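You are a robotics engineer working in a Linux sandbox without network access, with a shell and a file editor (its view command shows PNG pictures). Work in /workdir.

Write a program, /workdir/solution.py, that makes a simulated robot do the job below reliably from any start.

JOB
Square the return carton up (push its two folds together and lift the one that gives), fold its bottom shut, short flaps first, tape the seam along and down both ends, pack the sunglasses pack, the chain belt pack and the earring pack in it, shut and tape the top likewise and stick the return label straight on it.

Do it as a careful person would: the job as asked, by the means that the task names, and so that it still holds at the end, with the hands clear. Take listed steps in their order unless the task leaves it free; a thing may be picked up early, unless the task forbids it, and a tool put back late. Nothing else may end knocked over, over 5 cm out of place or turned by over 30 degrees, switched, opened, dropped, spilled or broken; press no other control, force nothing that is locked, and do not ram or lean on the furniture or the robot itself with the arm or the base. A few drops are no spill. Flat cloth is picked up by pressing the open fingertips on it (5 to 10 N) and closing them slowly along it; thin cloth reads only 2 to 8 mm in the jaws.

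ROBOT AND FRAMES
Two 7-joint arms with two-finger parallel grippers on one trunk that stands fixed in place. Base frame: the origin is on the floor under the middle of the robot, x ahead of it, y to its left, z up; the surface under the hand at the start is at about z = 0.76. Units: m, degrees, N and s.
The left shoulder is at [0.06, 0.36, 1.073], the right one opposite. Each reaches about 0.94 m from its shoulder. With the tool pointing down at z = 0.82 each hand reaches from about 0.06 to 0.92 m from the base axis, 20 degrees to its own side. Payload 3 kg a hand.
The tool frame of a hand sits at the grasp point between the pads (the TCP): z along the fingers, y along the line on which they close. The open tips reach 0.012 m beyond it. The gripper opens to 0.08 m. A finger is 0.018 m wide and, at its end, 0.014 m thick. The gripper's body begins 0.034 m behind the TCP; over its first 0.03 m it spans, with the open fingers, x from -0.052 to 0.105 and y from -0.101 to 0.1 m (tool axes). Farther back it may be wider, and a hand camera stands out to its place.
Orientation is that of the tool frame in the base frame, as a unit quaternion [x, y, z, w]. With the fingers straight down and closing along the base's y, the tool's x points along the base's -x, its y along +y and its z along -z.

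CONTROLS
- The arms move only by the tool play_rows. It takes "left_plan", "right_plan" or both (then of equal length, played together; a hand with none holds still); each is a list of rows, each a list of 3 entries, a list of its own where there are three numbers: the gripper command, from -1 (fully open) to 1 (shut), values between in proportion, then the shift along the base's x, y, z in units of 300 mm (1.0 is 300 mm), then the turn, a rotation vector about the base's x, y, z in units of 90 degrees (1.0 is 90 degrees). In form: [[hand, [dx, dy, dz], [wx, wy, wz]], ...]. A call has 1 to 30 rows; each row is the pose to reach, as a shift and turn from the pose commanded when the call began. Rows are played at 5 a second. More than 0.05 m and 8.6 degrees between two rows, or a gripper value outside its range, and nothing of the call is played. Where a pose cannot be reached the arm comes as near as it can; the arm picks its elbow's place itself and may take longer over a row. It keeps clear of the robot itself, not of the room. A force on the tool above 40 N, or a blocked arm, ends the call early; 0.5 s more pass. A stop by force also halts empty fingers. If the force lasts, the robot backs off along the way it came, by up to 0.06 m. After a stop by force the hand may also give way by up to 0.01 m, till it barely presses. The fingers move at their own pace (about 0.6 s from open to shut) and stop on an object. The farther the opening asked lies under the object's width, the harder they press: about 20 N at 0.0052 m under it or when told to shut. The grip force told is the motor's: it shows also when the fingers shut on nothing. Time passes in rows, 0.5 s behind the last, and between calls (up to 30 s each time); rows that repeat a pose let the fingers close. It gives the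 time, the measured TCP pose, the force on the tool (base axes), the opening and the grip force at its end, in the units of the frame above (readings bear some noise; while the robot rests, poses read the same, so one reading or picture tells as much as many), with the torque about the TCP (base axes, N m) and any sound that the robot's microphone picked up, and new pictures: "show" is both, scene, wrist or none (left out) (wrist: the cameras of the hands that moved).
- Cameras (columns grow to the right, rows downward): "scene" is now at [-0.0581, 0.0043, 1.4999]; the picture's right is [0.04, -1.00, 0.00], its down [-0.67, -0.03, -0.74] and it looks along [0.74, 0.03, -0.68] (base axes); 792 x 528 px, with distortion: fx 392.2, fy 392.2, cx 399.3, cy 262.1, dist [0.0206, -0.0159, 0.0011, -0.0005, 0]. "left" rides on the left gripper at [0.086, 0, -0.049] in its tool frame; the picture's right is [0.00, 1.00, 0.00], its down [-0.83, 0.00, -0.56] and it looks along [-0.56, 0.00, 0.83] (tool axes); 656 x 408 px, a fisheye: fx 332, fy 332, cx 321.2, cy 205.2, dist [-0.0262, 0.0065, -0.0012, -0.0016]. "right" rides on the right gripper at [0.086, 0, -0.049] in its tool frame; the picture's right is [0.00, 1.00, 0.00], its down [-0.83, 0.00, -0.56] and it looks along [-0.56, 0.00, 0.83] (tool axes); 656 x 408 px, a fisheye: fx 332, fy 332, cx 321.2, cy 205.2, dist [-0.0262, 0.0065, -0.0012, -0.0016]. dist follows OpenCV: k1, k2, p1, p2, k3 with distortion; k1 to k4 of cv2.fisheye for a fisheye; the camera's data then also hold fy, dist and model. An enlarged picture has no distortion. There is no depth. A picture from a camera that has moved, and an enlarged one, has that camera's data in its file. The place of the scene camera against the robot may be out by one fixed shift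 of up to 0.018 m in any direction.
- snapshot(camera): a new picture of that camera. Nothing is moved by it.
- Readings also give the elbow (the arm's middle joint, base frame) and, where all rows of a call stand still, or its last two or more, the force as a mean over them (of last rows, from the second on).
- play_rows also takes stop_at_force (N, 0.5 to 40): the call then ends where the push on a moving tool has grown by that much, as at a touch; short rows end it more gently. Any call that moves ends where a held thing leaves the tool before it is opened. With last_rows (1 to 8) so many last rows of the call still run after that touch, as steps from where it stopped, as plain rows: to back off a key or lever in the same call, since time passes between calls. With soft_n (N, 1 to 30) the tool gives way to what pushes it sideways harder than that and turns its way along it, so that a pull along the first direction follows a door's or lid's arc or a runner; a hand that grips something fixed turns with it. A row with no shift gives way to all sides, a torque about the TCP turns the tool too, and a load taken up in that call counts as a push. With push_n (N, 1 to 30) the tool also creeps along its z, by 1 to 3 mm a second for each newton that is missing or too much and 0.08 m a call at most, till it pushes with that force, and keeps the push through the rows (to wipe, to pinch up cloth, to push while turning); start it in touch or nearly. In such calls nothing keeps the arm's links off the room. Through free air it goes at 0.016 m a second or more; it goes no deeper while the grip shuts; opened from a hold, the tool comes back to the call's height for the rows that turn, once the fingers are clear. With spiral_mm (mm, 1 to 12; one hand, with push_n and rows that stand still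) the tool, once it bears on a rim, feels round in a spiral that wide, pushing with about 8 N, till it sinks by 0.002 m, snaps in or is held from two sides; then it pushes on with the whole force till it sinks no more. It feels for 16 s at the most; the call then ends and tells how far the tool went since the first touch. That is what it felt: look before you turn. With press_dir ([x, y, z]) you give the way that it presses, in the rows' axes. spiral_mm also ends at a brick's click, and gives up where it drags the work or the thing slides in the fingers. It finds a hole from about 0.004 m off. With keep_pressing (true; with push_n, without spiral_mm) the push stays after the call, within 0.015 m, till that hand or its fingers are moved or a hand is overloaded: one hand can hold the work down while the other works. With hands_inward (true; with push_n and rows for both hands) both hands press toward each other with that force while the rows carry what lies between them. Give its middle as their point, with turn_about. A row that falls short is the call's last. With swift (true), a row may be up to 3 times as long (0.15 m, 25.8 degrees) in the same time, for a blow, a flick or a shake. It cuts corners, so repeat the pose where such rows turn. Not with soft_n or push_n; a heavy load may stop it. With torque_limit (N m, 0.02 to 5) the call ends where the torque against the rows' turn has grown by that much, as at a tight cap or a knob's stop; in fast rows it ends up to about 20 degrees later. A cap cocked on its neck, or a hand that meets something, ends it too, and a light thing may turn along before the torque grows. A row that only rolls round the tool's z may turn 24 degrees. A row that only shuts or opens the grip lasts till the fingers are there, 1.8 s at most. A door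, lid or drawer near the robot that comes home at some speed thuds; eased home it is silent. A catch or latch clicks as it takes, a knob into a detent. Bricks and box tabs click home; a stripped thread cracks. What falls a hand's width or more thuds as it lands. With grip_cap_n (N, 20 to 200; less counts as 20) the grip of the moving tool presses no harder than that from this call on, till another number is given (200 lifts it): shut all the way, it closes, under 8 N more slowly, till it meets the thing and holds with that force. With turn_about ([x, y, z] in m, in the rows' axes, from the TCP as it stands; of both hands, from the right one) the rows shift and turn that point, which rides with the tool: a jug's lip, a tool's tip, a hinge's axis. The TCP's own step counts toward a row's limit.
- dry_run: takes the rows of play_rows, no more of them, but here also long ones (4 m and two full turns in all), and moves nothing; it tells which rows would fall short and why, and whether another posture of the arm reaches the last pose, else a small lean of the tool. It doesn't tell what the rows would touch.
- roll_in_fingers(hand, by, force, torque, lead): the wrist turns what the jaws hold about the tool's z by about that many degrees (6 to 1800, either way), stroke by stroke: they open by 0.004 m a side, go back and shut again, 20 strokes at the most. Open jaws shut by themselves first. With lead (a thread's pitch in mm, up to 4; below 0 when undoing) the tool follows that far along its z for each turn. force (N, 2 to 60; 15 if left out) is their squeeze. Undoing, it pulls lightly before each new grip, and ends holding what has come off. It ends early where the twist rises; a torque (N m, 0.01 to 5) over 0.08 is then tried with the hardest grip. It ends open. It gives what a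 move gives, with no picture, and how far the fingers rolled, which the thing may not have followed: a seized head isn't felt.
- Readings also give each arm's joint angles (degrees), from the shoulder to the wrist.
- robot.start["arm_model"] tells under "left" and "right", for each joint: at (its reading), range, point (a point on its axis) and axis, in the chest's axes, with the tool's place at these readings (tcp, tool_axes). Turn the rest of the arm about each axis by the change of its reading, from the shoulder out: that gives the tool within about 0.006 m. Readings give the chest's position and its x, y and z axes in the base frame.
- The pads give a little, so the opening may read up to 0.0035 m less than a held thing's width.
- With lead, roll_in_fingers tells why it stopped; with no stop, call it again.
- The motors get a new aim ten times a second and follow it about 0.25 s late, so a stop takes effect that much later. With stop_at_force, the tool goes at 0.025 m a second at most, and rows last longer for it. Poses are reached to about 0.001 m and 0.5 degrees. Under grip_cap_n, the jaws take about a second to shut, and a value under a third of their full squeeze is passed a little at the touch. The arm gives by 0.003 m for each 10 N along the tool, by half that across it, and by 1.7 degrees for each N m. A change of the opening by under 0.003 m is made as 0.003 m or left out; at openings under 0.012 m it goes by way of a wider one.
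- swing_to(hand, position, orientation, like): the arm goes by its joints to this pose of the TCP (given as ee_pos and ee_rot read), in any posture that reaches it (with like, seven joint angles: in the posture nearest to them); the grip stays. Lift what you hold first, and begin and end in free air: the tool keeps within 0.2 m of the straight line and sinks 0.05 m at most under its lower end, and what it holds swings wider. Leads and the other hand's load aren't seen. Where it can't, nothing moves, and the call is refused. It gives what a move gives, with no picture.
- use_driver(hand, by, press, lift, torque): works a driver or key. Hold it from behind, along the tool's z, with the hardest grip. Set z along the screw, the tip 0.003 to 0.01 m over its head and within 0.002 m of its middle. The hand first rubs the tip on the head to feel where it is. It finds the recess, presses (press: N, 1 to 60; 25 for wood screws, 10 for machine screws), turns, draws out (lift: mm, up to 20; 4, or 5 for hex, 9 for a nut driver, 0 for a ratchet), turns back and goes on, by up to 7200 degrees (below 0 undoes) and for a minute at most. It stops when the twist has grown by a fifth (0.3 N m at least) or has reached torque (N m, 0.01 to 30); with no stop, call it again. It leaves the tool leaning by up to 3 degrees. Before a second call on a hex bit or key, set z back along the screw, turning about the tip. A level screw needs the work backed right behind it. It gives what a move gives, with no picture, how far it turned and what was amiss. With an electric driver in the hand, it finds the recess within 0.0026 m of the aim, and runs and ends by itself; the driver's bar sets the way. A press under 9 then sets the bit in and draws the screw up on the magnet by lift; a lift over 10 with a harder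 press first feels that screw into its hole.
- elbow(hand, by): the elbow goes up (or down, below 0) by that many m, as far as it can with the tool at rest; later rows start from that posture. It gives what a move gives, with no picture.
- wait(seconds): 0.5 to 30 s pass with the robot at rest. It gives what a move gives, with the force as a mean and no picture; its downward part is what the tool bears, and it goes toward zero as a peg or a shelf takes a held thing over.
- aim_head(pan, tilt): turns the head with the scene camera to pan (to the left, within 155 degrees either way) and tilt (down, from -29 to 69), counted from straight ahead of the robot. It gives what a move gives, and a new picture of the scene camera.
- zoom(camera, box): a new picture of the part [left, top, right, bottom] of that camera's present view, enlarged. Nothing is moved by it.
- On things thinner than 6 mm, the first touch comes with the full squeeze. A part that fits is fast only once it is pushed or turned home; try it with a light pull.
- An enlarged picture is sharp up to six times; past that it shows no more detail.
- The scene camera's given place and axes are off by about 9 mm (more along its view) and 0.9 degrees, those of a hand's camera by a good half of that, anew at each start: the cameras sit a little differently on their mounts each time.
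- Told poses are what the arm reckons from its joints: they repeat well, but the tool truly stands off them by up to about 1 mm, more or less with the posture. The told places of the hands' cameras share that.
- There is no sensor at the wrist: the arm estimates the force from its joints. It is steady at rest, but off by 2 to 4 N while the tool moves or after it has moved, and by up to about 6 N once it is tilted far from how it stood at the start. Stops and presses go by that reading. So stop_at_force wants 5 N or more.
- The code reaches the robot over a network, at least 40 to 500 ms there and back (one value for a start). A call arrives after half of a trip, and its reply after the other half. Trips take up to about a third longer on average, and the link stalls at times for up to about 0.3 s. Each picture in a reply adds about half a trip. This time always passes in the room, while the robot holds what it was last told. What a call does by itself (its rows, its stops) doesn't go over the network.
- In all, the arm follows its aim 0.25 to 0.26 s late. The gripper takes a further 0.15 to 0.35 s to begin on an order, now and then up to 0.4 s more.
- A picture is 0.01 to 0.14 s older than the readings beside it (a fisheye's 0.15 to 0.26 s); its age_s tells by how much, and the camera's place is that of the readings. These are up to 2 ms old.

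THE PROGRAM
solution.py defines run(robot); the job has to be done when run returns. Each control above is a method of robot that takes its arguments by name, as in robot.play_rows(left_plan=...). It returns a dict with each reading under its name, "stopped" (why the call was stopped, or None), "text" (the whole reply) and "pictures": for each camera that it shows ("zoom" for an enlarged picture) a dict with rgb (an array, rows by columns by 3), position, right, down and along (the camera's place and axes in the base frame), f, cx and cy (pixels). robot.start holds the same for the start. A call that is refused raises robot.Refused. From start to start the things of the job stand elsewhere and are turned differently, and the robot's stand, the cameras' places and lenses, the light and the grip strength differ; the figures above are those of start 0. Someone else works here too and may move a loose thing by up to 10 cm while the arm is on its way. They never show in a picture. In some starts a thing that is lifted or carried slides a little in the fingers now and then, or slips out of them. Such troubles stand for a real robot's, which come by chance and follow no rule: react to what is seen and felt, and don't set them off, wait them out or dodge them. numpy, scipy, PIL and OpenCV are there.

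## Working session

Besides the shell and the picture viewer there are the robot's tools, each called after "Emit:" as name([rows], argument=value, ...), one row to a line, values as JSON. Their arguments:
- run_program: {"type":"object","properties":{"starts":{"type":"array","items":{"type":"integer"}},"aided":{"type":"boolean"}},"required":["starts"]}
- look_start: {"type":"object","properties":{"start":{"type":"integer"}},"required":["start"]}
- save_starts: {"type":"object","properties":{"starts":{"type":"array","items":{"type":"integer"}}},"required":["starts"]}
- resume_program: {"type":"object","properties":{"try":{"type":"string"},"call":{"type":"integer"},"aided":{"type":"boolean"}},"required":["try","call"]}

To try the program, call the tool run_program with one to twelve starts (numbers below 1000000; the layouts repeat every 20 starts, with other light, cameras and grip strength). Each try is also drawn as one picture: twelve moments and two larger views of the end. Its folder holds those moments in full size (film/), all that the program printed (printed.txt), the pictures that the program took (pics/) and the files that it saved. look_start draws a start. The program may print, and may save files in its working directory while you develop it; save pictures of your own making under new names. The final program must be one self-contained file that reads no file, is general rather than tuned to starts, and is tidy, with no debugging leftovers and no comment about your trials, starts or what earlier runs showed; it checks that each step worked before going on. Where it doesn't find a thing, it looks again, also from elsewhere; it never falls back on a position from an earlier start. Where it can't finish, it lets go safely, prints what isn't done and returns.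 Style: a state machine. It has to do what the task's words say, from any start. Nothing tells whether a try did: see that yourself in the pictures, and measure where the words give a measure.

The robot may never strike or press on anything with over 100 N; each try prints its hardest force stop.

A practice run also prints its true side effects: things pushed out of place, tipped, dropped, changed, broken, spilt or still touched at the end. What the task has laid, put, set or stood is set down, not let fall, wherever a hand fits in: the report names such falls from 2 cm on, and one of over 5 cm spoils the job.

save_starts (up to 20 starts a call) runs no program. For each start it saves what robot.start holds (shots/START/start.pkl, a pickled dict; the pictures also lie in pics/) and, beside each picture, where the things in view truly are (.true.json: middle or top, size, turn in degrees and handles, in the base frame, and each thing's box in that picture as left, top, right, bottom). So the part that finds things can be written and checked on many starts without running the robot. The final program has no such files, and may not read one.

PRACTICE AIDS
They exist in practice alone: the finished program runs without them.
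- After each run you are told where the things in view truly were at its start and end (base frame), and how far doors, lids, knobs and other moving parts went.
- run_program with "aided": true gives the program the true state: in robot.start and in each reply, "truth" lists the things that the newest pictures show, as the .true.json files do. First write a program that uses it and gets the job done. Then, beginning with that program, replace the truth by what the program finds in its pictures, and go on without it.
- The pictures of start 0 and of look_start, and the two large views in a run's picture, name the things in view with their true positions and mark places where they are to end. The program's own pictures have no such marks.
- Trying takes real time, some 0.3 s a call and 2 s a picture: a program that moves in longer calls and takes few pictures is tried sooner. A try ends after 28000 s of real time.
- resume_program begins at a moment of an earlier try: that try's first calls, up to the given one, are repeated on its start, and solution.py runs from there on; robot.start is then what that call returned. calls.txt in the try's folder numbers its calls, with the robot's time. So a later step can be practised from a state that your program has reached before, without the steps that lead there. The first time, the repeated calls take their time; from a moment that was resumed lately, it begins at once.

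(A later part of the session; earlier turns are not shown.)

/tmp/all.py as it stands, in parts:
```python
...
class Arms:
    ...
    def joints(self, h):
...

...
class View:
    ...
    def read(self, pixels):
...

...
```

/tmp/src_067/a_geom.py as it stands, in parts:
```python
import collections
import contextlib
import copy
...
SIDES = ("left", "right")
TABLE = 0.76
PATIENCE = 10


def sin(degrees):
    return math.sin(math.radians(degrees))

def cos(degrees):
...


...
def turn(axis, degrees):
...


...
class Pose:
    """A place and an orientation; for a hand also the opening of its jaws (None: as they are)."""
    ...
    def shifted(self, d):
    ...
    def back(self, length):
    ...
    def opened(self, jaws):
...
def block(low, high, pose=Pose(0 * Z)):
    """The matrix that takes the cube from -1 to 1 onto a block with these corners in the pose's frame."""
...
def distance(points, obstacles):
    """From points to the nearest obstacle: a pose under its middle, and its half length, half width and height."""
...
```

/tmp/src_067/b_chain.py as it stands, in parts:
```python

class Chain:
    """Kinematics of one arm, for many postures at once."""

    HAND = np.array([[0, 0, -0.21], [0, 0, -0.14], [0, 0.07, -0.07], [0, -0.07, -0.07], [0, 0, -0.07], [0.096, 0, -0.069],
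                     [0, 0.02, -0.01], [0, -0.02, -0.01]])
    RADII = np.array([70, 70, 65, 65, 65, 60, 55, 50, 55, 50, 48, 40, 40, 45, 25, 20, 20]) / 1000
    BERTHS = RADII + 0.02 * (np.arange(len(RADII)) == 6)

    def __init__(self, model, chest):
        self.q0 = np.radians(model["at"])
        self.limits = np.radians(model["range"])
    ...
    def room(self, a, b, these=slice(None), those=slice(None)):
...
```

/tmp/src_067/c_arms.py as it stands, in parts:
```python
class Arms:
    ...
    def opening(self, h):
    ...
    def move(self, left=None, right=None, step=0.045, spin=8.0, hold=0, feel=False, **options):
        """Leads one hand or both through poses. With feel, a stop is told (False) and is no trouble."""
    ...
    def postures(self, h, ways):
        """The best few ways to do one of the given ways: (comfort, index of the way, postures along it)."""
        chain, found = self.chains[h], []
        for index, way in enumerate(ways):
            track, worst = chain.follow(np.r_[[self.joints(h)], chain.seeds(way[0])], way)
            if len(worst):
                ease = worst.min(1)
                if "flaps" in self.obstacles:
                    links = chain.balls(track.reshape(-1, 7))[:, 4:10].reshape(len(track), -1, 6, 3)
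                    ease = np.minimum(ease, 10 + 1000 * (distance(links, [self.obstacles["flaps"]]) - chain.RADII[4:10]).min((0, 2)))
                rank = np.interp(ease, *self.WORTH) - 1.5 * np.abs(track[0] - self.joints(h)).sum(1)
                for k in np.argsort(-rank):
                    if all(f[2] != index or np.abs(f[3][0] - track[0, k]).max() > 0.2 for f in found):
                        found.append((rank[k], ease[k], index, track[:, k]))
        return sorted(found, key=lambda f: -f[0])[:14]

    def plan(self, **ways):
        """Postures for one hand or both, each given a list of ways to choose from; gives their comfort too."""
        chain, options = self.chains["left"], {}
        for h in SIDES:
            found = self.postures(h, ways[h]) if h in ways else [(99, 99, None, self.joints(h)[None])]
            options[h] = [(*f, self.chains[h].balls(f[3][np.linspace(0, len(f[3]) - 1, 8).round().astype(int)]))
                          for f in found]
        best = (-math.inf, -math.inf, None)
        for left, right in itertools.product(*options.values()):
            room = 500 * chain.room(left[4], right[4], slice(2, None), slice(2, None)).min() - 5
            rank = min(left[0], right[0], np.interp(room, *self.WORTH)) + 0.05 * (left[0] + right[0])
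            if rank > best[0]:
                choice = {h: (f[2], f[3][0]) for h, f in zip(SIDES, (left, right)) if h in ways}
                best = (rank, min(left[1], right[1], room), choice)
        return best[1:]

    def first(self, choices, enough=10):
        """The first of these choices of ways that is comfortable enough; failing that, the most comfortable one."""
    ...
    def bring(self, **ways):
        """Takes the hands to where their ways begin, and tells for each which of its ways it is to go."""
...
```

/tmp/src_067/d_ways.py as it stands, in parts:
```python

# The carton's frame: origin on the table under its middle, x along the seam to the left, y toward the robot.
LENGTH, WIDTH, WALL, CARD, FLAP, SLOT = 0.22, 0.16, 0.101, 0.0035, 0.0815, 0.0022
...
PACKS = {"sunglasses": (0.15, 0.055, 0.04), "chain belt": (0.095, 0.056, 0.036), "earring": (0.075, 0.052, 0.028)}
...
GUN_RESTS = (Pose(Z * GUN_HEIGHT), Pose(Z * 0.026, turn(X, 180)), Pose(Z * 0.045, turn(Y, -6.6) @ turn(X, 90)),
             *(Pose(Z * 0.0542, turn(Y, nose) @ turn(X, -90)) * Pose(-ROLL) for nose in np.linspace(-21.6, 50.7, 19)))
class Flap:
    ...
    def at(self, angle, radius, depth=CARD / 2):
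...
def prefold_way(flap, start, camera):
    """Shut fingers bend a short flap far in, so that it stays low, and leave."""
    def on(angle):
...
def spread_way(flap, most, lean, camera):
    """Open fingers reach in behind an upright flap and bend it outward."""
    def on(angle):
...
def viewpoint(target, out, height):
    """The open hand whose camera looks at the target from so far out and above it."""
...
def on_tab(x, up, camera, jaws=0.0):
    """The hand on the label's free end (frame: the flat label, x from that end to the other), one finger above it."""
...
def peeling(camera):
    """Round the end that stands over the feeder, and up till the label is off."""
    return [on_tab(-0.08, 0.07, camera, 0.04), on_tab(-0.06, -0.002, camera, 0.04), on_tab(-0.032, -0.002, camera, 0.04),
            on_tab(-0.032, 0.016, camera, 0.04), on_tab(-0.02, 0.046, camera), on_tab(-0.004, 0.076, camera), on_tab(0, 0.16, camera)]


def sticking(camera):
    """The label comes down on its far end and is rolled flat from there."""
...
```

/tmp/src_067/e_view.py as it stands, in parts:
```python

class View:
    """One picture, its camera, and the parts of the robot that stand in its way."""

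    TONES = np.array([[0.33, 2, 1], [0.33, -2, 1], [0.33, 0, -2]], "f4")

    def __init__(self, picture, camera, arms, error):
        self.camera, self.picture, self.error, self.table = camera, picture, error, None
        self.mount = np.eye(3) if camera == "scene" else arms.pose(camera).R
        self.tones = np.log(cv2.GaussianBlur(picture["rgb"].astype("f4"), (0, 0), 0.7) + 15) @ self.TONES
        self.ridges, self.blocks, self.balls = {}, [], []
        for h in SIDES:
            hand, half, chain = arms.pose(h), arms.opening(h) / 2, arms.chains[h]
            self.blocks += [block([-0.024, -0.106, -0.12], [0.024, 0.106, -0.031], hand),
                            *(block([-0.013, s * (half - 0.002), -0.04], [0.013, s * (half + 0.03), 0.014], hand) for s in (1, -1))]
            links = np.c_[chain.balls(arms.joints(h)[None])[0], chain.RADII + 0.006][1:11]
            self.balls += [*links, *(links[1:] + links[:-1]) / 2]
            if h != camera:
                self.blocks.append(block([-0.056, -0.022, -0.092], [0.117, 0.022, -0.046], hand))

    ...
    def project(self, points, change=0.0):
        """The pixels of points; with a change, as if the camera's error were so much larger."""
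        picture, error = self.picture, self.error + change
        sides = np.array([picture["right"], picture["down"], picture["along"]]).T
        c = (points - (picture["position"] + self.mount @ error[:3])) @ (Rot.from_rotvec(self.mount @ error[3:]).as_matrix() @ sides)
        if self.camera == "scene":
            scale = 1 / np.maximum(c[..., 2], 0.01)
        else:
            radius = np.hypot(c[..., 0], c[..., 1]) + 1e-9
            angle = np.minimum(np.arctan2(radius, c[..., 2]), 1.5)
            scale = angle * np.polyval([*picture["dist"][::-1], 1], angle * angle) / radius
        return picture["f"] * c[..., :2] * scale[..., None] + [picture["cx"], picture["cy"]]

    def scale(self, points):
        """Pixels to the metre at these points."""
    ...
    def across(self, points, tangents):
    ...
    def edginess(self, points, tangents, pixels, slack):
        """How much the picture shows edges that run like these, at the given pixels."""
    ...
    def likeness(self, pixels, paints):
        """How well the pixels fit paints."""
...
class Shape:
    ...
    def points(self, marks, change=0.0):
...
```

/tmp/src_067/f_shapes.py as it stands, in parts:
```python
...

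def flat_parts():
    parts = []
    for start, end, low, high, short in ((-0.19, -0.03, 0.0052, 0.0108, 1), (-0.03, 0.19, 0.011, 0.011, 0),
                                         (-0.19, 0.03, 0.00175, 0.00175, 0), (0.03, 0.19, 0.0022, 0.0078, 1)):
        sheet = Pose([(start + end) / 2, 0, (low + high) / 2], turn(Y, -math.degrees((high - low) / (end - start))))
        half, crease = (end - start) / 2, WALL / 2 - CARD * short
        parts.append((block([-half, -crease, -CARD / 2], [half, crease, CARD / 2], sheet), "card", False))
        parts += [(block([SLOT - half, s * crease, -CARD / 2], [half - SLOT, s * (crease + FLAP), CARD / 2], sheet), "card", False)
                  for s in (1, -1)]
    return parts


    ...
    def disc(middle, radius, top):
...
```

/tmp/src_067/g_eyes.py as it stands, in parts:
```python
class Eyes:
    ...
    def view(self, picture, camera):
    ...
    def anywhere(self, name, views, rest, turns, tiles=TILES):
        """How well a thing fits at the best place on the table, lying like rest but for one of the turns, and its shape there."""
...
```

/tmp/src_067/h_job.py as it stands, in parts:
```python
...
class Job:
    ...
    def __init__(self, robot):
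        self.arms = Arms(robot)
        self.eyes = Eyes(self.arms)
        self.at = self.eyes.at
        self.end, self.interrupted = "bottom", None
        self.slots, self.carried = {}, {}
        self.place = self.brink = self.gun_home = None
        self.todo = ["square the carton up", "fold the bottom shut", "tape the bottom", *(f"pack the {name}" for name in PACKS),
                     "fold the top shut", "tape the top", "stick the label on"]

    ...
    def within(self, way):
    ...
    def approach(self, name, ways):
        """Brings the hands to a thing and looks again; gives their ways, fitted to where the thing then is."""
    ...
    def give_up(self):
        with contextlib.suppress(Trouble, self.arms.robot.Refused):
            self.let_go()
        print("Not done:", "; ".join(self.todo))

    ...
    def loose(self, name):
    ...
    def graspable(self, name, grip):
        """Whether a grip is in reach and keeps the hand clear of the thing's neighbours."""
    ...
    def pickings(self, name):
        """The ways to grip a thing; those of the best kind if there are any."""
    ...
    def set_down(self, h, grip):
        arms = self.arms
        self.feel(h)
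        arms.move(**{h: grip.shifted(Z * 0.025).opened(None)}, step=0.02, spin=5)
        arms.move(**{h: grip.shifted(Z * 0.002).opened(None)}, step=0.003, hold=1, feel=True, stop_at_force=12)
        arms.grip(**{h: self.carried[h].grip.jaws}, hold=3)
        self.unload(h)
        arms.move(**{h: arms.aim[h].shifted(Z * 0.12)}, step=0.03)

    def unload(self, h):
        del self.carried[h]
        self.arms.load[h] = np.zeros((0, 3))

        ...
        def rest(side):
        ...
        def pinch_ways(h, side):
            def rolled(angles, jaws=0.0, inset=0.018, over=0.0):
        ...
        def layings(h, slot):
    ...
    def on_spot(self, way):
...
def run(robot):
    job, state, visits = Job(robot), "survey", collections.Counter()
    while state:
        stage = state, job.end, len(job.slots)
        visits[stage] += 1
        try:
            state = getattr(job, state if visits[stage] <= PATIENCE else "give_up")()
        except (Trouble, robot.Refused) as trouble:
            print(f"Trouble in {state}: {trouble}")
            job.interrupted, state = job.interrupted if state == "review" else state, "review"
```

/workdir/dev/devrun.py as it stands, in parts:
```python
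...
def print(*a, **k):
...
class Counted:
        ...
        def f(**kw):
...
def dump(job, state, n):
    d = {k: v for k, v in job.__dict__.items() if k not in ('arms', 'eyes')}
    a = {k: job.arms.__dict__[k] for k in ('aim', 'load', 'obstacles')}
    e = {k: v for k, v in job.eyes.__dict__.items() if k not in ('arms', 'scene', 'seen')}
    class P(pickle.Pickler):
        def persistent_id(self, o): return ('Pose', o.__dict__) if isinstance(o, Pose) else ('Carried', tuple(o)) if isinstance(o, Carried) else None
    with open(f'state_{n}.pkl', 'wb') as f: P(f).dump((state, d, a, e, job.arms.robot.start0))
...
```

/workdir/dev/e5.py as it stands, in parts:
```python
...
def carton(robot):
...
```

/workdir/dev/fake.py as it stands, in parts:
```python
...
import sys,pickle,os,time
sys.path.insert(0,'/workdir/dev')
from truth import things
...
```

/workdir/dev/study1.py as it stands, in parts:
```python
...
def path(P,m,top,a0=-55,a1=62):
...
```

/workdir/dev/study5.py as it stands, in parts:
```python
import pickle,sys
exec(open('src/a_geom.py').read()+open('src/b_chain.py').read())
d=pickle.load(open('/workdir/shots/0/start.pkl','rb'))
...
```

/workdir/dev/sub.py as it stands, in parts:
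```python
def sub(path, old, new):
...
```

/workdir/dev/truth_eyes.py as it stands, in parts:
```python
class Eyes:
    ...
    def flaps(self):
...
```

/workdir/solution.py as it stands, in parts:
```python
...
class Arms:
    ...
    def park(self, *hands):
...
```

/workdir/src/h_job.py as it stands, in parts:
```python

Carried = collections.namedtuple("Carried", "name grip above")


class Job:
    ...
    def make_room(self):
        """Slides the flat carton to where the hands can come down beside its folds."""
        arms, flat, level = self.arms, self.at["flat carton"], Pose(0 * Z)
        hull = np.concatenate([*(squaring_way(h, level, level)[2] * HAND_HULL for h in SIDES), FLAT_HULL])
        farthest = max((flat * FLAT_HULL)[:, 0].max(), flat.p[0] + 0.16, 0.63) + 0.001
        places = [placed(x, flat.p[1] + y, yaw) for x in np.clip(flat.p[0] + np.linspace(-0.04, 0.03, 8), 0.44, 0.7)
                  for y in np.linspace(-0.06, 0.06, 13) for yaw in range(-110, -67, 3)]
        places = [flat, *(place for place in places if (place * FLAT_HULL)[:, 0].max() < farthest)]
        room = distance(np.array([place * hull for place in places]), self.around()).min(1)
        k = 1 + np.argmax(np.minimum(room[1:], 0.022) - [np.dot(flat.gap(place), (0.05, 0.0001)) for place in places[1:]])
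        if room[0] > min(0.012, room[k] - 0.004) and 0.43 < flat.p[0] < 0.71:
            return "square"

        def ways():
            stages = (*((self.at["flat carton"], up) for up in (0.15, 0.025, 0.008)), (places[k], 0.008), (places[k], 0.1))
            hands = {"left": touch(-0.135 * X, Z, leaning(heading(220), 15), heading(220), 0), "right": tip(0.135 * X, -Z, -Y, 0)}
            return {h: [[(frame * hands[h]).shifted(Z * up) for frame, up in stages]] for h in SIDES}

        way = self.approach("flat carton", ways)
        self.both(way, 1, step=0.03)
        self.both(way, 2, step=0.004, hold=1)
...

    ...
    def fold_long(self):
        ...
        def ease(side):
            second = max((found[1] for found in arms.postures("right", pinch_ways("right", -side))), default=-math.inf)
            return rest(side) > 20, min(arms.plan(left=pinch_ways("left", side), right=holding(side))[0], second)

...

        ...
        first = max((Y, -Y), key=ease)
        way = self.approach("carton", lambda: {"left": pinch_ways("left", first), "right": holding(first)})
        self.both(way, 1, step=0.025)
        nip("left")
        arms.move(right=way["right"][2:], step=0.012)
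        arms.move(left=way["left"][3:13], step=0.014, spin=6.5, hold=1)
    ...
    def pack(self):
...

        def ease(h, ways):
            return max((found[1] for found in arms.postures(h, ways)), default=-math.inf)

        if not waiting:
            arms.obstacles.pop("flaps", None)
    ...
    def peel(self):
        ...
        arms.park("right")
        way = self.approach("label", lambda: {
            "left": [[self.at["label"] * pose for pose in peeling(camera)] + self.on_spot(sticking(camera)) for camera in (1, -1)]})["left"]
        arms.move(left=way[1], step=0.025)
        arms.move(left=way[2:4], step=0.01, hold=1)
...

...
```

View /workdir/runs/067_start92/film.png

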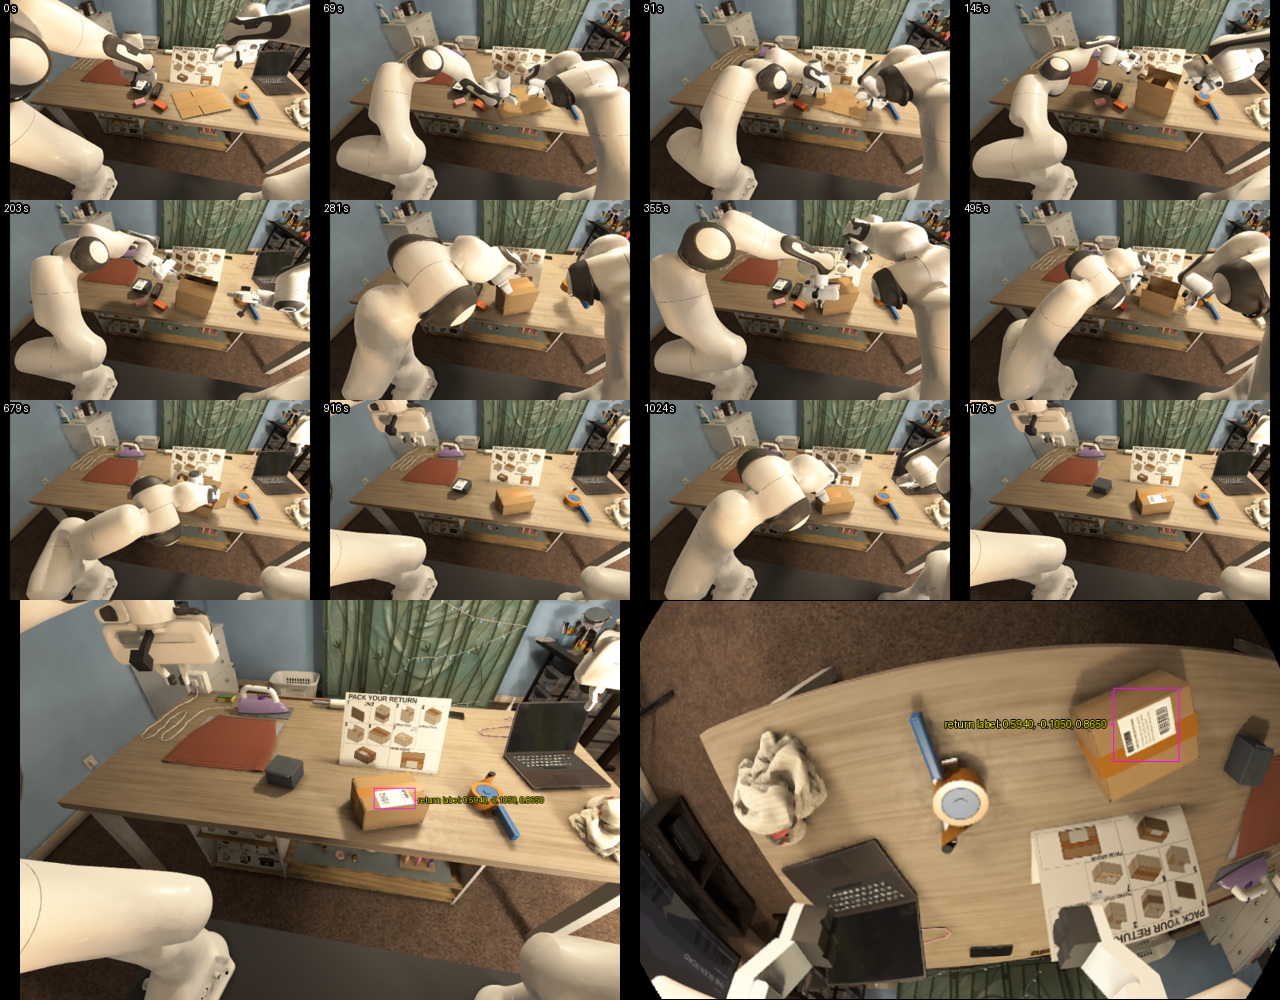

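```bash
cd /workdir && cat > /tmp/gf.py <<'E'
import re,glob
for d in sorted(glob.glob('/workdir/runs/067_*'))+sorted(glob.glob('/workdir/runs/053_*')):
    L=open(d+'/log.txt').read().split('\n'); marks=[(l.split()[1],int(l.split()[3])) for l in L if l.startswith('== ') and 'END' not in l]
    sp=lambda s:[(a[1],b[1]) for a,b in zip(marks,marks[1:]) if a[0]==s]
    J={int(l.split()[0]):[(float(a),float(b)) for a,b in re.findall(r'o(\S+)/(\d+)',l)] for l in open(d+'/joints.txt')}
    def mx(a,b): return max(((f,o) for n in range(a+1,b+1) for o,f in J.get(n,[]) if o>5),default=(0,0))
    heard={l.split(']')[-1].strip()[:40] for l in open(d+'/joints.txt')}
    print(d[-11:],[mx(*s) for s in sp('pack') if mx(*s)[0]>3],'gun',[mx(*s)[0] for s in sp('run_gun')][:1],[h for h in heard if 'crack' in h])
E
python3 /tmp/gf.py; grep -n '.\{131,\}' src/*.py | cut -c1-175
```

```text
067_start80 [(11.0, 54.2), (11.0, 55.4), (11.0, 51.1)] gun [23.0] []
067_start81 [(15.0, 53.6), (17.0, 54.7), (15.0, 50.6)] gun [36.0] []
067_start82 [(13.0, 53.9), (14.0, 54.9), (11.0, 50.8)] gun [28.0] []
067_start83 [(14.0, 54.0), (15.0, 55.1), (11.0, 51.0)] gun [38.0] []
067_start85 [(10.0, 54.1), (11.0, 55.4), (10.0, 51.2)] gun [34.0] []
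067_start88 [(11.0, 54.2), (12.0, 55.3), (12.0, 50.8)] gun [30.0] []
067_start90 [(8.0, 54.4), (9.0, 55.5), (9.0, 51.1)] gun [22.0] []
067_start91 [(10.0, 54.1), (9.0, 55.5), (9.0, 51.4)] gun [27.0] []
067_start92 [(18.0, 53.6), (16.0, 55.1), (17.0, 50.4)] gun [42.0] []
067_start95 [(12.0, 54.1), (12.0, 55.3), (12.0, 51.0)] gun [25.0] []
067_start97 [(15.0, 53.9), (16.0, 55.1), (13.0, 50.9)] gun [34.0] []
067_start99 [(12.0, 53.8), (13.0, 55.2), (11.0, 50.8)] gun [29.0] []
053_start13 [] gun [] []
053_start17 [] gun [] []
/053_start9 [] gun [] []
src/c_arms.py:81:                    ease = np.minimum(ease, 10 + 1000 * (distance(links, [self.obstacles["flaps"]]) - chain.RADII[4:10]).min((0, 2)))
src/d_ways.py:137:    return [inside.shifted(Z * 0.07 + flap.out * 0.05), inside.shifted(Z * 0.05), inside, *arc, *arc[-2:1:-1], arc[2].shifted(Z * 0.09)]
src/d_ways.py:173:    stations += [(0.032 - 0.284 * cos(a) + 0.029 * sin(a), 0.284 * sin(a) + 0.029 * (cos(a) - 1), 10 + a / 2) for a in range(55, -1, -11)]
src/d_ways.py:187:    return [stand.shifted(Z * 0.1), stand.shifted(Z * 0.02), stand, *tilted, tilted[-1].back(0.06), tilted[-1].back(0.06).shifted(Z * 0.1)]
src/d_ways.py:238:            on_tab(-0.032, 0.016, camera, 0.04), on_tab(-0.02, 0.046, camera), on_tab(-0.004, 0.076, camera), on_tab(0, 0.16, camera)]
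src/d_ways.py:243:    return [on_tab(x, up, camera) for x, up in ((-0.001, 0.13), (-0.001, 0.085), (-0.001, 0.074), (-0.023, 0.043), (-0.032, 0.018))]
src/e_view.py:16:                            *(block([-0.013, s * (half - 0.002), -0.04], [0.013, s * (half + 0.03), 0.014], hand) for s in (1, -1))]
src/e_view.py:30:        c = (points - (picture["position"] + self.mount @ error[:3])) @ (Rot.from_rotvec(self.mount @ error[3:]).as_matrix() @ sides)
src/e_view.py:81:        worth = (here >= np.maximum(before, after)) * here ** 2 / (here ** 2 + 0.13 ** 2) * np.exp(-0.5 * (places / slack[:, None]) ** 2)
src/e_view.py:172:                    found = view.likeness(pixels, self.paints[seen]) if kind else view.edginess(points[seen], tangents[seen], pixels, slack)
src/e_view.py:207:                pixels, normals, scale = view.project(points[good]), view.across(points[good], tangents[good]), view.scale(points[good])
src/f_shapes.py:28:        parts += [(block([SLOT - half, s * crease, -CARD / 2], [half - SLOT, s * (crease + FLAP), CARD / 2], sheet), "card", False)
src/g_eyes.py:82:        blocks = [*self.blocks("carton"), *carton.blocks()[::2], *(carton.blocks()[1::2][j] for j in range(4) if j // 2 != k // 2)]
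src/g_eyes.py:103:            merit, shape = max((self.anywhere(name, views, rest, turns, [shape.values[:2]]) for rest in GUN_RESTS), key=lambda f: f[0])
src/g_eyes.py:126:            worth = scene.edginess(points[seen], tangents[seen], scene.project(points[seen] - shifts[:, None], change), 0.003).sum(1)
src/h_job.py:80:        self.arms.bring(**self.arms.first(({h: [[viewpoint(target, turn(Z, aside) @ out, share * height)]] for h, (target, out) in sights.items()}
src/h_job.py:111:        things = [(self.at[name], np.multiply(self.eyes.sizes[name], (0.5, 0.5, 1))) for name in PACKS if name in self.at and name != but]
src/h_job.py:172:            arms.move(**{h: arms.aim[h].shifted(Z * 0.016).opened(min(0.08, arms.opening(h) + 0.03))}, step=0.004, hold=3, feel=True)
src/h_job.py:206:        kinds = [[[grip.shifted(Z * 0.12), grip] for grip in kind if self.graspable(name, grip)] for kind in (grips[:2], grips[2:])]
src/h_job.py:250:        grips = [np.minimum(room(goals, grip * HAND_HULL), [REACH - stretch(goal * grip) for goal in goals]) for grip in loose.grips[:2]]
src/h_job.py:358:        choices = [[(share, 180, -pitch, self.rim - 0.023) for share in (0, 0.2, 0.4, 0.6, 0.8, 0.95, 1)] for pitch in (15, 35, 50)]
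src/h_job.py:372:            return [on(0, 0.08), on(0, 0.03), on(0, 0.008), *(on(s, -0.0035) for s in np.linspace(0, 1, 17)), on(1, 0.02), on(1, 0.08)]
src/h_job.py:410:            return arms.first(({h: [self.within(prefold_way(flaps[h], min(0, angle), camera))] for h, angle in zip(SIDES, self.eyes.angles)}
src/h_job.py:433:            return both_rolls(rolled([rest(side)], 0.045, -0.06) + rolled([rest(side)], 0.045) + rolled(np.linspace(rest(side), 60, 11))
src/h_job.py:483:            h: [self.within(spread_way(flaps[h], most, lean, camera)) for camera in (1, -1)[:1 + (h == "left" and pair == "short")]]
src/h_job.py:662:        h, slot = max(itertools.product(SIDES, slots), key=lambda c: min(ease(c[0], self.pickings(name)), ease(c[0], layings(*c))))
src/h_job.py:694:            "left": [[self.at["label"] * pose for pose in peeling(camera)] + self.on_spot(sticking(camera)) for camera in (1, -1)]})["left"]
```

```bash
cd /workdir && cat > /tmp/ed.py <<'E'
import sys; sys.path.insert(0,'/workdir/dev')
from sub import sub
sub('src/a_geom.py','''import collections
''','''"""Sets a flat return carton up, tapes its bottom, packs it, tapes its top and labels it.

The job is a state machine (class Job, stepped by run):

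    survey > make_room > square > check_square
    > bottom: fold_short > fold_long > align > (hold_shut > run_gun > check_gun > check_tape > turn_round) for each end
    > flip > check_flip > spread > pack > top: as the bottom
    > peel > stick > check_label

A step that fails leads to review, which lets go, finds all things anew and takes the step up again. A state that
keeps coming back leads to give_up. Lengths are in metres and angles in degrees; only postures are in radians.
"""
import collections
''')
sub('src/a_geom.py','''PATIENCE = 10

''','''PATIENCE = 10


# Geometry
''')
sub('src/b_chain.py','''

class Chain:''','''

# The arms

class Chain:''')
sub('src/c_arms.py','''                    ease = np.minimum(ease, 10 + 1000 * (distance(links, [self.obstacles["flaps"]]) - chain.RADII[4:10]).min((0, 2)))
''','''                    room = distance(links, [self.obstacles["flaps"]]) - chain.RADII[4:10]
                    ease = np.minimum(ease, 10 + 1000 * room.min((0, 2)))
''')
sub('src/d_ways.py','''# The carton's frame: origin''','''# The things, and the ways of the hands on them

# The carton's frame: origin''')
sub('src/d_ways.py','''inside.shifted(Z * 0.05), inside, *arc, *arc[-2:1:-1]''','''inside.shifted(Z * 0.05), inside,
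            *arc, *arc[-2:1:-1]''')
sub('src/d_ways.py''','''0.029 * (cos(a) - 1), 10 + a / 2) for a in''','''0.029 * (cos(a) - 1), 10 + a / 2)
                 for a in''')
sub('src/d_ways.py','''    return [stand.shifted(Z * 0.1), stand.shifted(Z * 0.02), stand, *tilted, tilted[-1].back(0.06), tilted[-1].back(0.06).shifted(Z * 0.1)]''',
'''    away = tilted[-1].back(0.06)
    return [stand.shifted(Z * 0.1), stand.shifted(Z * 0.02), stand, *tilted, away, away.shifted(Z * 0.1)]''')
sub('src/d_ways.py','''    return [on_tab(-0.08, 0.07, camera, 0.04), on_tab(-0.06, -0.002, camera, 0.04), on_tab(-0.032, -0.002, camera, 0.04),
            on_tab(-0.032, 0.016, camera, 0.04), on_tab(-0.02, 0.046, camera), on_tab(-0.004, 0.076, camera), on_tab(0, 0.16, camera)]''',
'''    return [*(on_tab(x, up, camera, 0.04) for x, up in ((-0.08, 0.07), (-0.06, -0.002), (-0.032, -0.002), (-0.032, 0.016))),
            *(on_tab(x, up, camera) for x, up in ((-0.02, 0.046), (-0.004, 0.076), (0, 0.16)))]''')
sub('src/d_ways.py','''    return [on_tab(x, up, camera) for x, up in ((-0.001, 0.13), (-0.001, 0.085), (-0.001, 0.074), (-0.023, 0.043), (-0.032, 0.018))]''',
'''    stations = (-0.001, 0.13), (-0.001, 0.085), (-0.001, 0.074), (-0.023, 0.043), (-0.032, 0.018)
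    return [on_tab(x, up, camera) for x, up in stations]''')
sub('src/e_view.py','''

class View:''','''

# Seeing

class View:''')
sub('src/e_view.py','''            self.blocks += [block([-0.024, -0.106, -0.12], [0.024, 0.106, -0.031], hand),
                            *(block([-0.013, s * (half - 0.002), -0.04], [0.013, s * (half + 0.03), 0.014], hand) for s in (1, -1))]
''','''            self.blocks.append(block([-0.024, -0.106, -0.12], [0.024, 0.106, -0.031], hand))
            self.blocks += [block([-0.013, s * (half - 0.002), -0.04], [0.013, s * (half + 0.03), 0.014], hand) for s in (1, -1)]
''')
sub('src/e_view.py','''        sides = np.array([picture["right"], picture["down"], picture["along"]]).T
        c = (points - (picture["position"] + self.mount @ error[:3])) @ (Rot.from_rotvec(self.mount @ error[3:]).as_matrix() @ sides)
''','''        sides = np.array([picture["right"], picture["down"], picture["along"]]).T
        sides = Rot.from_rotvec(self.mount @ error[3:]).as_matrix() @ sides
        c = (points - (picture["position"] + self.mount @ error[:3])) @ sides
''')
sub('src/e_view.py','''        worth = (here >= np.maximum(before, after)) * here ** 2 / (here ** 2 + 0.13 ** 2) * np.exp(-0.5 * (places / slack[:, None]) ** 2)
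''','''        peaks = (here >= np.maximum(before, after)) * here ** 2 / (here ** 2 + 0.13 ** 2)
        worth = peaks * np.exp(-0.5 * (places / slack[:, None]) ** 2)
''')
sub('src/e_view.py','''                    found = view.likeness(pixels, self.paints[seen]) if kind else view.edginess(points[seen], tangents[seen], pixels, slack)
''','''                    found = (view.likeness(pixels, self.paints[seen]) if kind
                             else view.edginess(points[seen], tangents[seen], pixels, slack))
''')
sub('src/e_view.py','''                pixels, normals, scale = view.project(points[good]), view.across(points[good], tangents[good]), view.scale(points[good])
''','''                pixels, scale = view.project(points[good]), view.scale(points[good])
                normals = view.across(points[good], tangents[good])
''')
sub('src/f_shapes.py','''        parts.append((block([-half, -crease, -CARD / 2], [half, crease, CARD / 2], sheet), "card", False))
        parts += [(block([SLOT - half, s * crease, -CARD / 2], [half - SLOT, s * (crease + FLAP), CARD / 2], sheet), "card", False)
                  for s in (1, -1)]
    return parts''','''        parts.append(block([-half, -crease, -CARD / 2], [half, crease, CARD / 2], sheet))
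        parts += [block([SLOT - half, s * crease, -CARD / 2], [half - SLOT, s * (crease + FLAP), CARD / 2], sheet)
                  for s in (1, -1)]
    return [(part, "card", False) for part in parts]''')
sub('src/f_shapes.py','''def flat_parts():
''','''def flat_parts():
    """Like all lists of parts: for each its block, its paint, and whether it is a disc."""
''')
sub('src/g_eyes.py','''        blocks = [*self.blocks("carton"), *carton.blocks()[::2], *(carton.blocks()[1::2][j] for j in range(4) if j // 2 != k // 2)]
''','''        walls, leaves = carton.blocks()[::2], carton.blocks()[1::2]
        blocks = [*self.blocks("carton"), *walls, *(leaves[2:] if k < 2 else leaves[:2])]
''')
sub('src/g_eyes.py','''            merit, shape = max((self.anywhere(name, views, rest, turns, [shape.values[:2]]) for rest in GUN_RESTS), key=lambda f: f[0])
''','''            found = [self.anywhere(name, views, rest, turns, [shape.values[:2]]) for rest in GUN_RESTS]
            merit, shape = max(found, key=lambda f: f[0])
''')
sub('src/g_eyes.py','''            worth = scene.edginess(points[seen], tangents[seen], scene.project(points[seen] - shifts[:, None], change), 0.003).sum(1)
''','''            pixels = scene.project(points[seen] - shifts[:, None], change)
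            worth = scene.edginess(points[seen], tangents[seen], pixels, 0.003).sum(1)
''')
sub('src/h_job.py','''

Carried =''','''

# The job

Carried =''')
sub('src/h_job.py','''        self.arms.bring(**self.arms.first(({h: [[viewpoint(target, turn(Z, aside) @ out, share * height)]] for h, (target, out) in sights.items()}
                                           for share in (1, 0.85, 0.7) for aside in (0, -25, 25, -60, 60)), 0))
''','''        choices = ({h: [[viewpoint(target, turn(Z, aside) @ out, share * height)]] for h, (target, out) in sights.items()}
                   for share in (1, 0.85, 0.7) for aside in (0, -25, 25, -60, 60))
        self.arms.bring(**self.arms.first(choices, 0))
''')
sub('src/h_job.py','''(0.5, 0.5, 1))) for name in PACKS if''','''(0.5, 0.5, 1)))
                  for name in PACKS if''')
sub('src/h_job.py','''            arms.move(**{h: arms.aim[h].shifted(Z * 0.016).opened(min(0.08, arms.opening(h) + 0.03))}, step=0.004, hold=3, feel=True)
''','''            loose = arms.aim[h].shifted(Z * 0.016).opened(min(0.08, arms.opening(h) + 0.03))
            arms.move(**{h: loose}, step=0.004, hold=3, feel=True)
''')
sub('src/h_job.py','''        kinds = [[[grip.shifted(Z * 0.12), grip] for grip in kind if self.graspable(name, grip)] for kind in (grips[:2], grips[2:])]
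        return kinds[0] or kinds[1]
''','''        kinds = [[grip for grip in kind if self.graspable(name, grip)] for kind in (grips[:2], grips[2:])]
        return [[grip.shifted(Z * 0.12), grip] for grip in kinds[0] or kinds[1]]
''')
sub('src/h_job.py','''for goal in goals]) for grip in loose.grips[:2]]''','''for goal in goals])
                 for grip in loose.grips[:2]]''')
sub('src/h_job.py','''0.8, 0.95, 1)] for pitch in (15, 35, 50)]''','''0.8, 0.95, 1)]
                   for pitch in (15, 35, 50)]''')
sub('src/h_job.py','''            return [on(0, 0.08), on(0, 0.03), on(0, 0.008), *(on(s, -0.0035) for s in np.linspace(0, 1, 17)), on(1, 0.02), on(1, 0.08)]
''','''            pressed = [on(share, -0.0035) for share in np.linspace(0, 1, 17)]
            return [on(0, 0.08), on(0, 0.03), on(0, 0.008), *pressed, on(1, 0.02), on(1, 0.08)]
''')
sub('src/h_job.py','''            return arms.first(({h: [self.within(prefold_way(flaps[h], min(0, angle), camera))] for h, angle in zip(SIDES, self.eyes.angles)}
                               for camera in (Y, -Y)), math.inf)
''','''            starts = dict(zip(SIDES, np.minimum(0, self.eyes.angles)))
            return arms.first(({h: [self.within(prefold_way(flaps[h], starts[h], camera))] for h in SIDES}
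                               for camera in (Y, -Y)), math.inf)
''')
sub('src/h_job.py','''rolled([rest(side)], 0.045) + rolled(np.linspace(rest(side), 60, 11))
                              + rolled((65, 69, 71, 71, 71, 58, 46, 35)) + rolled([35], 0.03) + rolled([35], 0.03, -0.035)
''','''rolled([rest(side)], 0.045)
                              + rolled(np.linspace(rest(side), 60, 11)) + rolled((65, 69, 71, 71, 71, 58, 46, 35))
                              + rolled([35], 0.03) + rolled([35], 0.03, -0.035)
''')
sub('src/h_job.py','''        way = self.approach("carton", lambda: {
            h: [self.within(spread_way(flaps[h], most, lean, camera)) for camera in (1, -1)[:1 + (h == "left" and pair == "short")]]
            for h, lean in zip(SIDES, leans)})
''','''        cameras = {"left": (1, -1) if pair == "short" else (1,), "right": (1,)}
        way = self.approach("carton", lambda: {h: [self.within(spread_way(flaps[h], most, lean, camera)) for camera in cameras[h]]
                                               for h, lean in zip(SIDES, leans)})
''')
sub('src/h_job.py','''        def ease(h, ways):
            return max((found[1] for found in arms.postures(h, ways)), default=-math.inf)

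''','')
sub('src/h_job.py','''        h, slot = max(itertools.product(SIDES, slots), key=lambda c: min(ease(c[0], self.pickings(name)), ease(c[0], layings(*c))))
''','''        h, slot = max(itertools.product(SIDES, slots),
                      key=lambda c: min(arms.ease(c[0], self.pickings(name)), arms.ease(c[0], layings(*c))))
''')
sub('src/h_job.py','''            second = max((found[1] for found in arms.postures("right", pinch_ways("right", -side))), default=-math.inf)
''','''            second = arms.ease("right", pinch_ways("right", -side))
''')
sub('src/c_arms.py','''    def plan(self, **ways):''','''    def ease(self, h, ways):
        return max((found[1] for found in self.postures(h, ways)), default=-math.inf)

    def plan(self, **ways):''')
sub('src/c_arms.py','''(comfort, index of the way, postures along it)''','''(rank, comfort, index of the way, postures along it)''')
sub('src/h_job.py','''        way = self.approach("label", lambda: {
            "left": [[self.at["label"] * pose for pose in peeling(camera)] + self.on_spot(sticking(camera)) for camera in (1, -1)]})["left"]
''','''        way = self.approach("label", lambda: {"left": [
            [self.at["label"] * pose for pose in peeling(camera)] + self.on_spot(sticking(camera)) for camera in (1, -1)]})["left"]
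''')
sub('src/h_job.py','''        arms, flat, level = self.arms, self.at["flat carton"], Pose(0 * Z)''','''        flat, level = self.at["flat carton"], Pose(0 * Z)''')
E
python3 /tmp/ed.py; grep -n '.\{131,\}' src/*.py | cut -c1-175; sed -n '/def make_room/,/def both/p' src/h_job.py | tail -16; sed -n '/def locate/,/def look/p' src/g_eyes.py | head -3
```

```text
src/h_job.py:702:            [self.at["label"] * pose for pose in peeling(camera)] + self.on_spot(sticking(camera)) for camera in (1, -1)]})["left"]

        def ways():
            stages = (*((self.at["flat carton"], up) for up in (0.15, 0.025, 0.008)), (places[k], 0.008), (places[k], 0.1))
            hands = {"left": touch(-0.135 * X, Z, leaning(heading(220), 15), heading(220), 0), "right": tip(0.135 * X, -Z, -Y, 0)}
            return {h: [[(frame * hands[h]).shifted(Z * up) for frame, up in stages]] for h in SIDES}

        way = self.approach("flat carton", ways)
        self.both(way, 1, step=0.03)
        self.both(way, 2, step=0.004, hold=1)
        self.both(way, 3, step=0.008, spin=3, hold=1)
        self.both(way, 4, step=0.03)
        self.at["flat carton"] = places[k]
        self.see("flat carton")
        return "make_room"

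    def both(self, way, part, **options):
    def locate(self, name, views, flaps=()):
        """Finds a thing near its last place, and these flaps of the carton at any angle. Gives how well it fits, or 0."""
        merit, shape = self.nearby(name, views)
```

```bash
cd /workdir && export OMP_NUM_THREADS=1 && cat > /tmp/ed.py <<'E'
import sys; sys.path.insert(0,'/workdir/dev')
from sub import sub, between
sub('src/h_job.py','''        arms = self.arms
        if self.carried:
            return "stick"
        arms.park("right")
        way = self.approach("label", lambda: {"left": [
            [self.at["label"] * pose for pose in peeling(camera)] + self.on_spot(sticking(camera)) for camera in (1, -1)]})["left"]
''','''        arms = self.arms

        def ways():
            return {"left": [[self.at["label"] * pose for pose in peeling(camera)] + self.on_spot(sticking(camera))
                             for camera in (1, -1)]}

        if self.carried:
            return "stick"
        arms.park("right")
        way = self.approach("label", ways)["left"]
''')
sub('src/h_job.py','contextlib.suppress(Trouble, self.arms.robot.Refused)','contextlib.suppress(*self.troubles)')
sub('src/h_job.py','''        self.end, self.interrupted = "bottom", None
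''','''        self.troubles = Trouble, robot.Refused, LookupError, ValueError, cv2.error
        self.end, self.interrupted = "bottom", None
''')
sub('src/h_job.py','except (Trouble, robot.Refused) as trouble','except job.troubles as trouble')
E
python3 /tmp/ed.py; sed -i "s/if k not in ('arms', 'eyes')}/if k not in ('arms', 'eyes', 'troubles')}/" dev/devrun.py; cp /tmp/fake_new.txt /tmp/fake_prev.txt; timeout 570 python3 dev/fake.py > /tmp/fake_new.txt; diff /tmp/fake_prev.txt /tmp/fake_new.txt && echo same; cat src/*.py > solution.py; python3 -m py_compile solution.py; wc solution.py; grep -n "^# " solution.py | cut -c1-120; grep -n "print\|open(" solution.py | grep -v "opened\|opening"; head -30 solution.py
```

```text
same
  1963  12119 100568 solution.py
30:# Geometry
165:# The arms
479:# The things, and the ways of the hands on them
481:# The carton's frame: origin on the table under its middle, x along the seam to the left, y toward the robot.
495:# The tape gun's frame: x from the handle to the roller, z up as it lies.
736:# Seeing
975:# Paints: brightness, redness and yellowness against the table's; how glare may change each, and how widely each var
984:# In the carton's shade the packs are told by these bounds on the same three measures, taken against the card's.
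987:# How well a shape has to fit: where it was expected, as the best of a thorough search, and elsewhere at one look.
1198:# The job
1392:        print("Not done:", "; ".join(self.todo))
1962:            print(f"Trouble in {state}: {trouble}")
"""Sets a flat return carton up, tapes its bottom, packs it, tapes its top and labels it.

The job is a state machine (class Job, stepped by run):

    survey > make_room > square > check_square
    > bottom: fold_short > fold_long > align > (hold_shut > run_gun > check_gun > check_tape > turn_round) for each end
    > flip > check_flip > spread > pack > top: as the bottom
    > peel > stick > check_label

A step that fails leads to review, which lets go, finds all things anew and takes the step up again. A state that
keeps coming back leads to give_up. Lengths are in metres and angles in degrees; only postures are in radians.
"""
import collections
import contextlib
import copy
import functools
import itertools
import math

import cv2
import numpy as np
from scipy.spatial.transform import Rotation as Rot

X, Y, Z = np.eye(3)
SIDES = ("left", "right")
TABLE = 0.76
PATIENCE = 10


# Geometry
```

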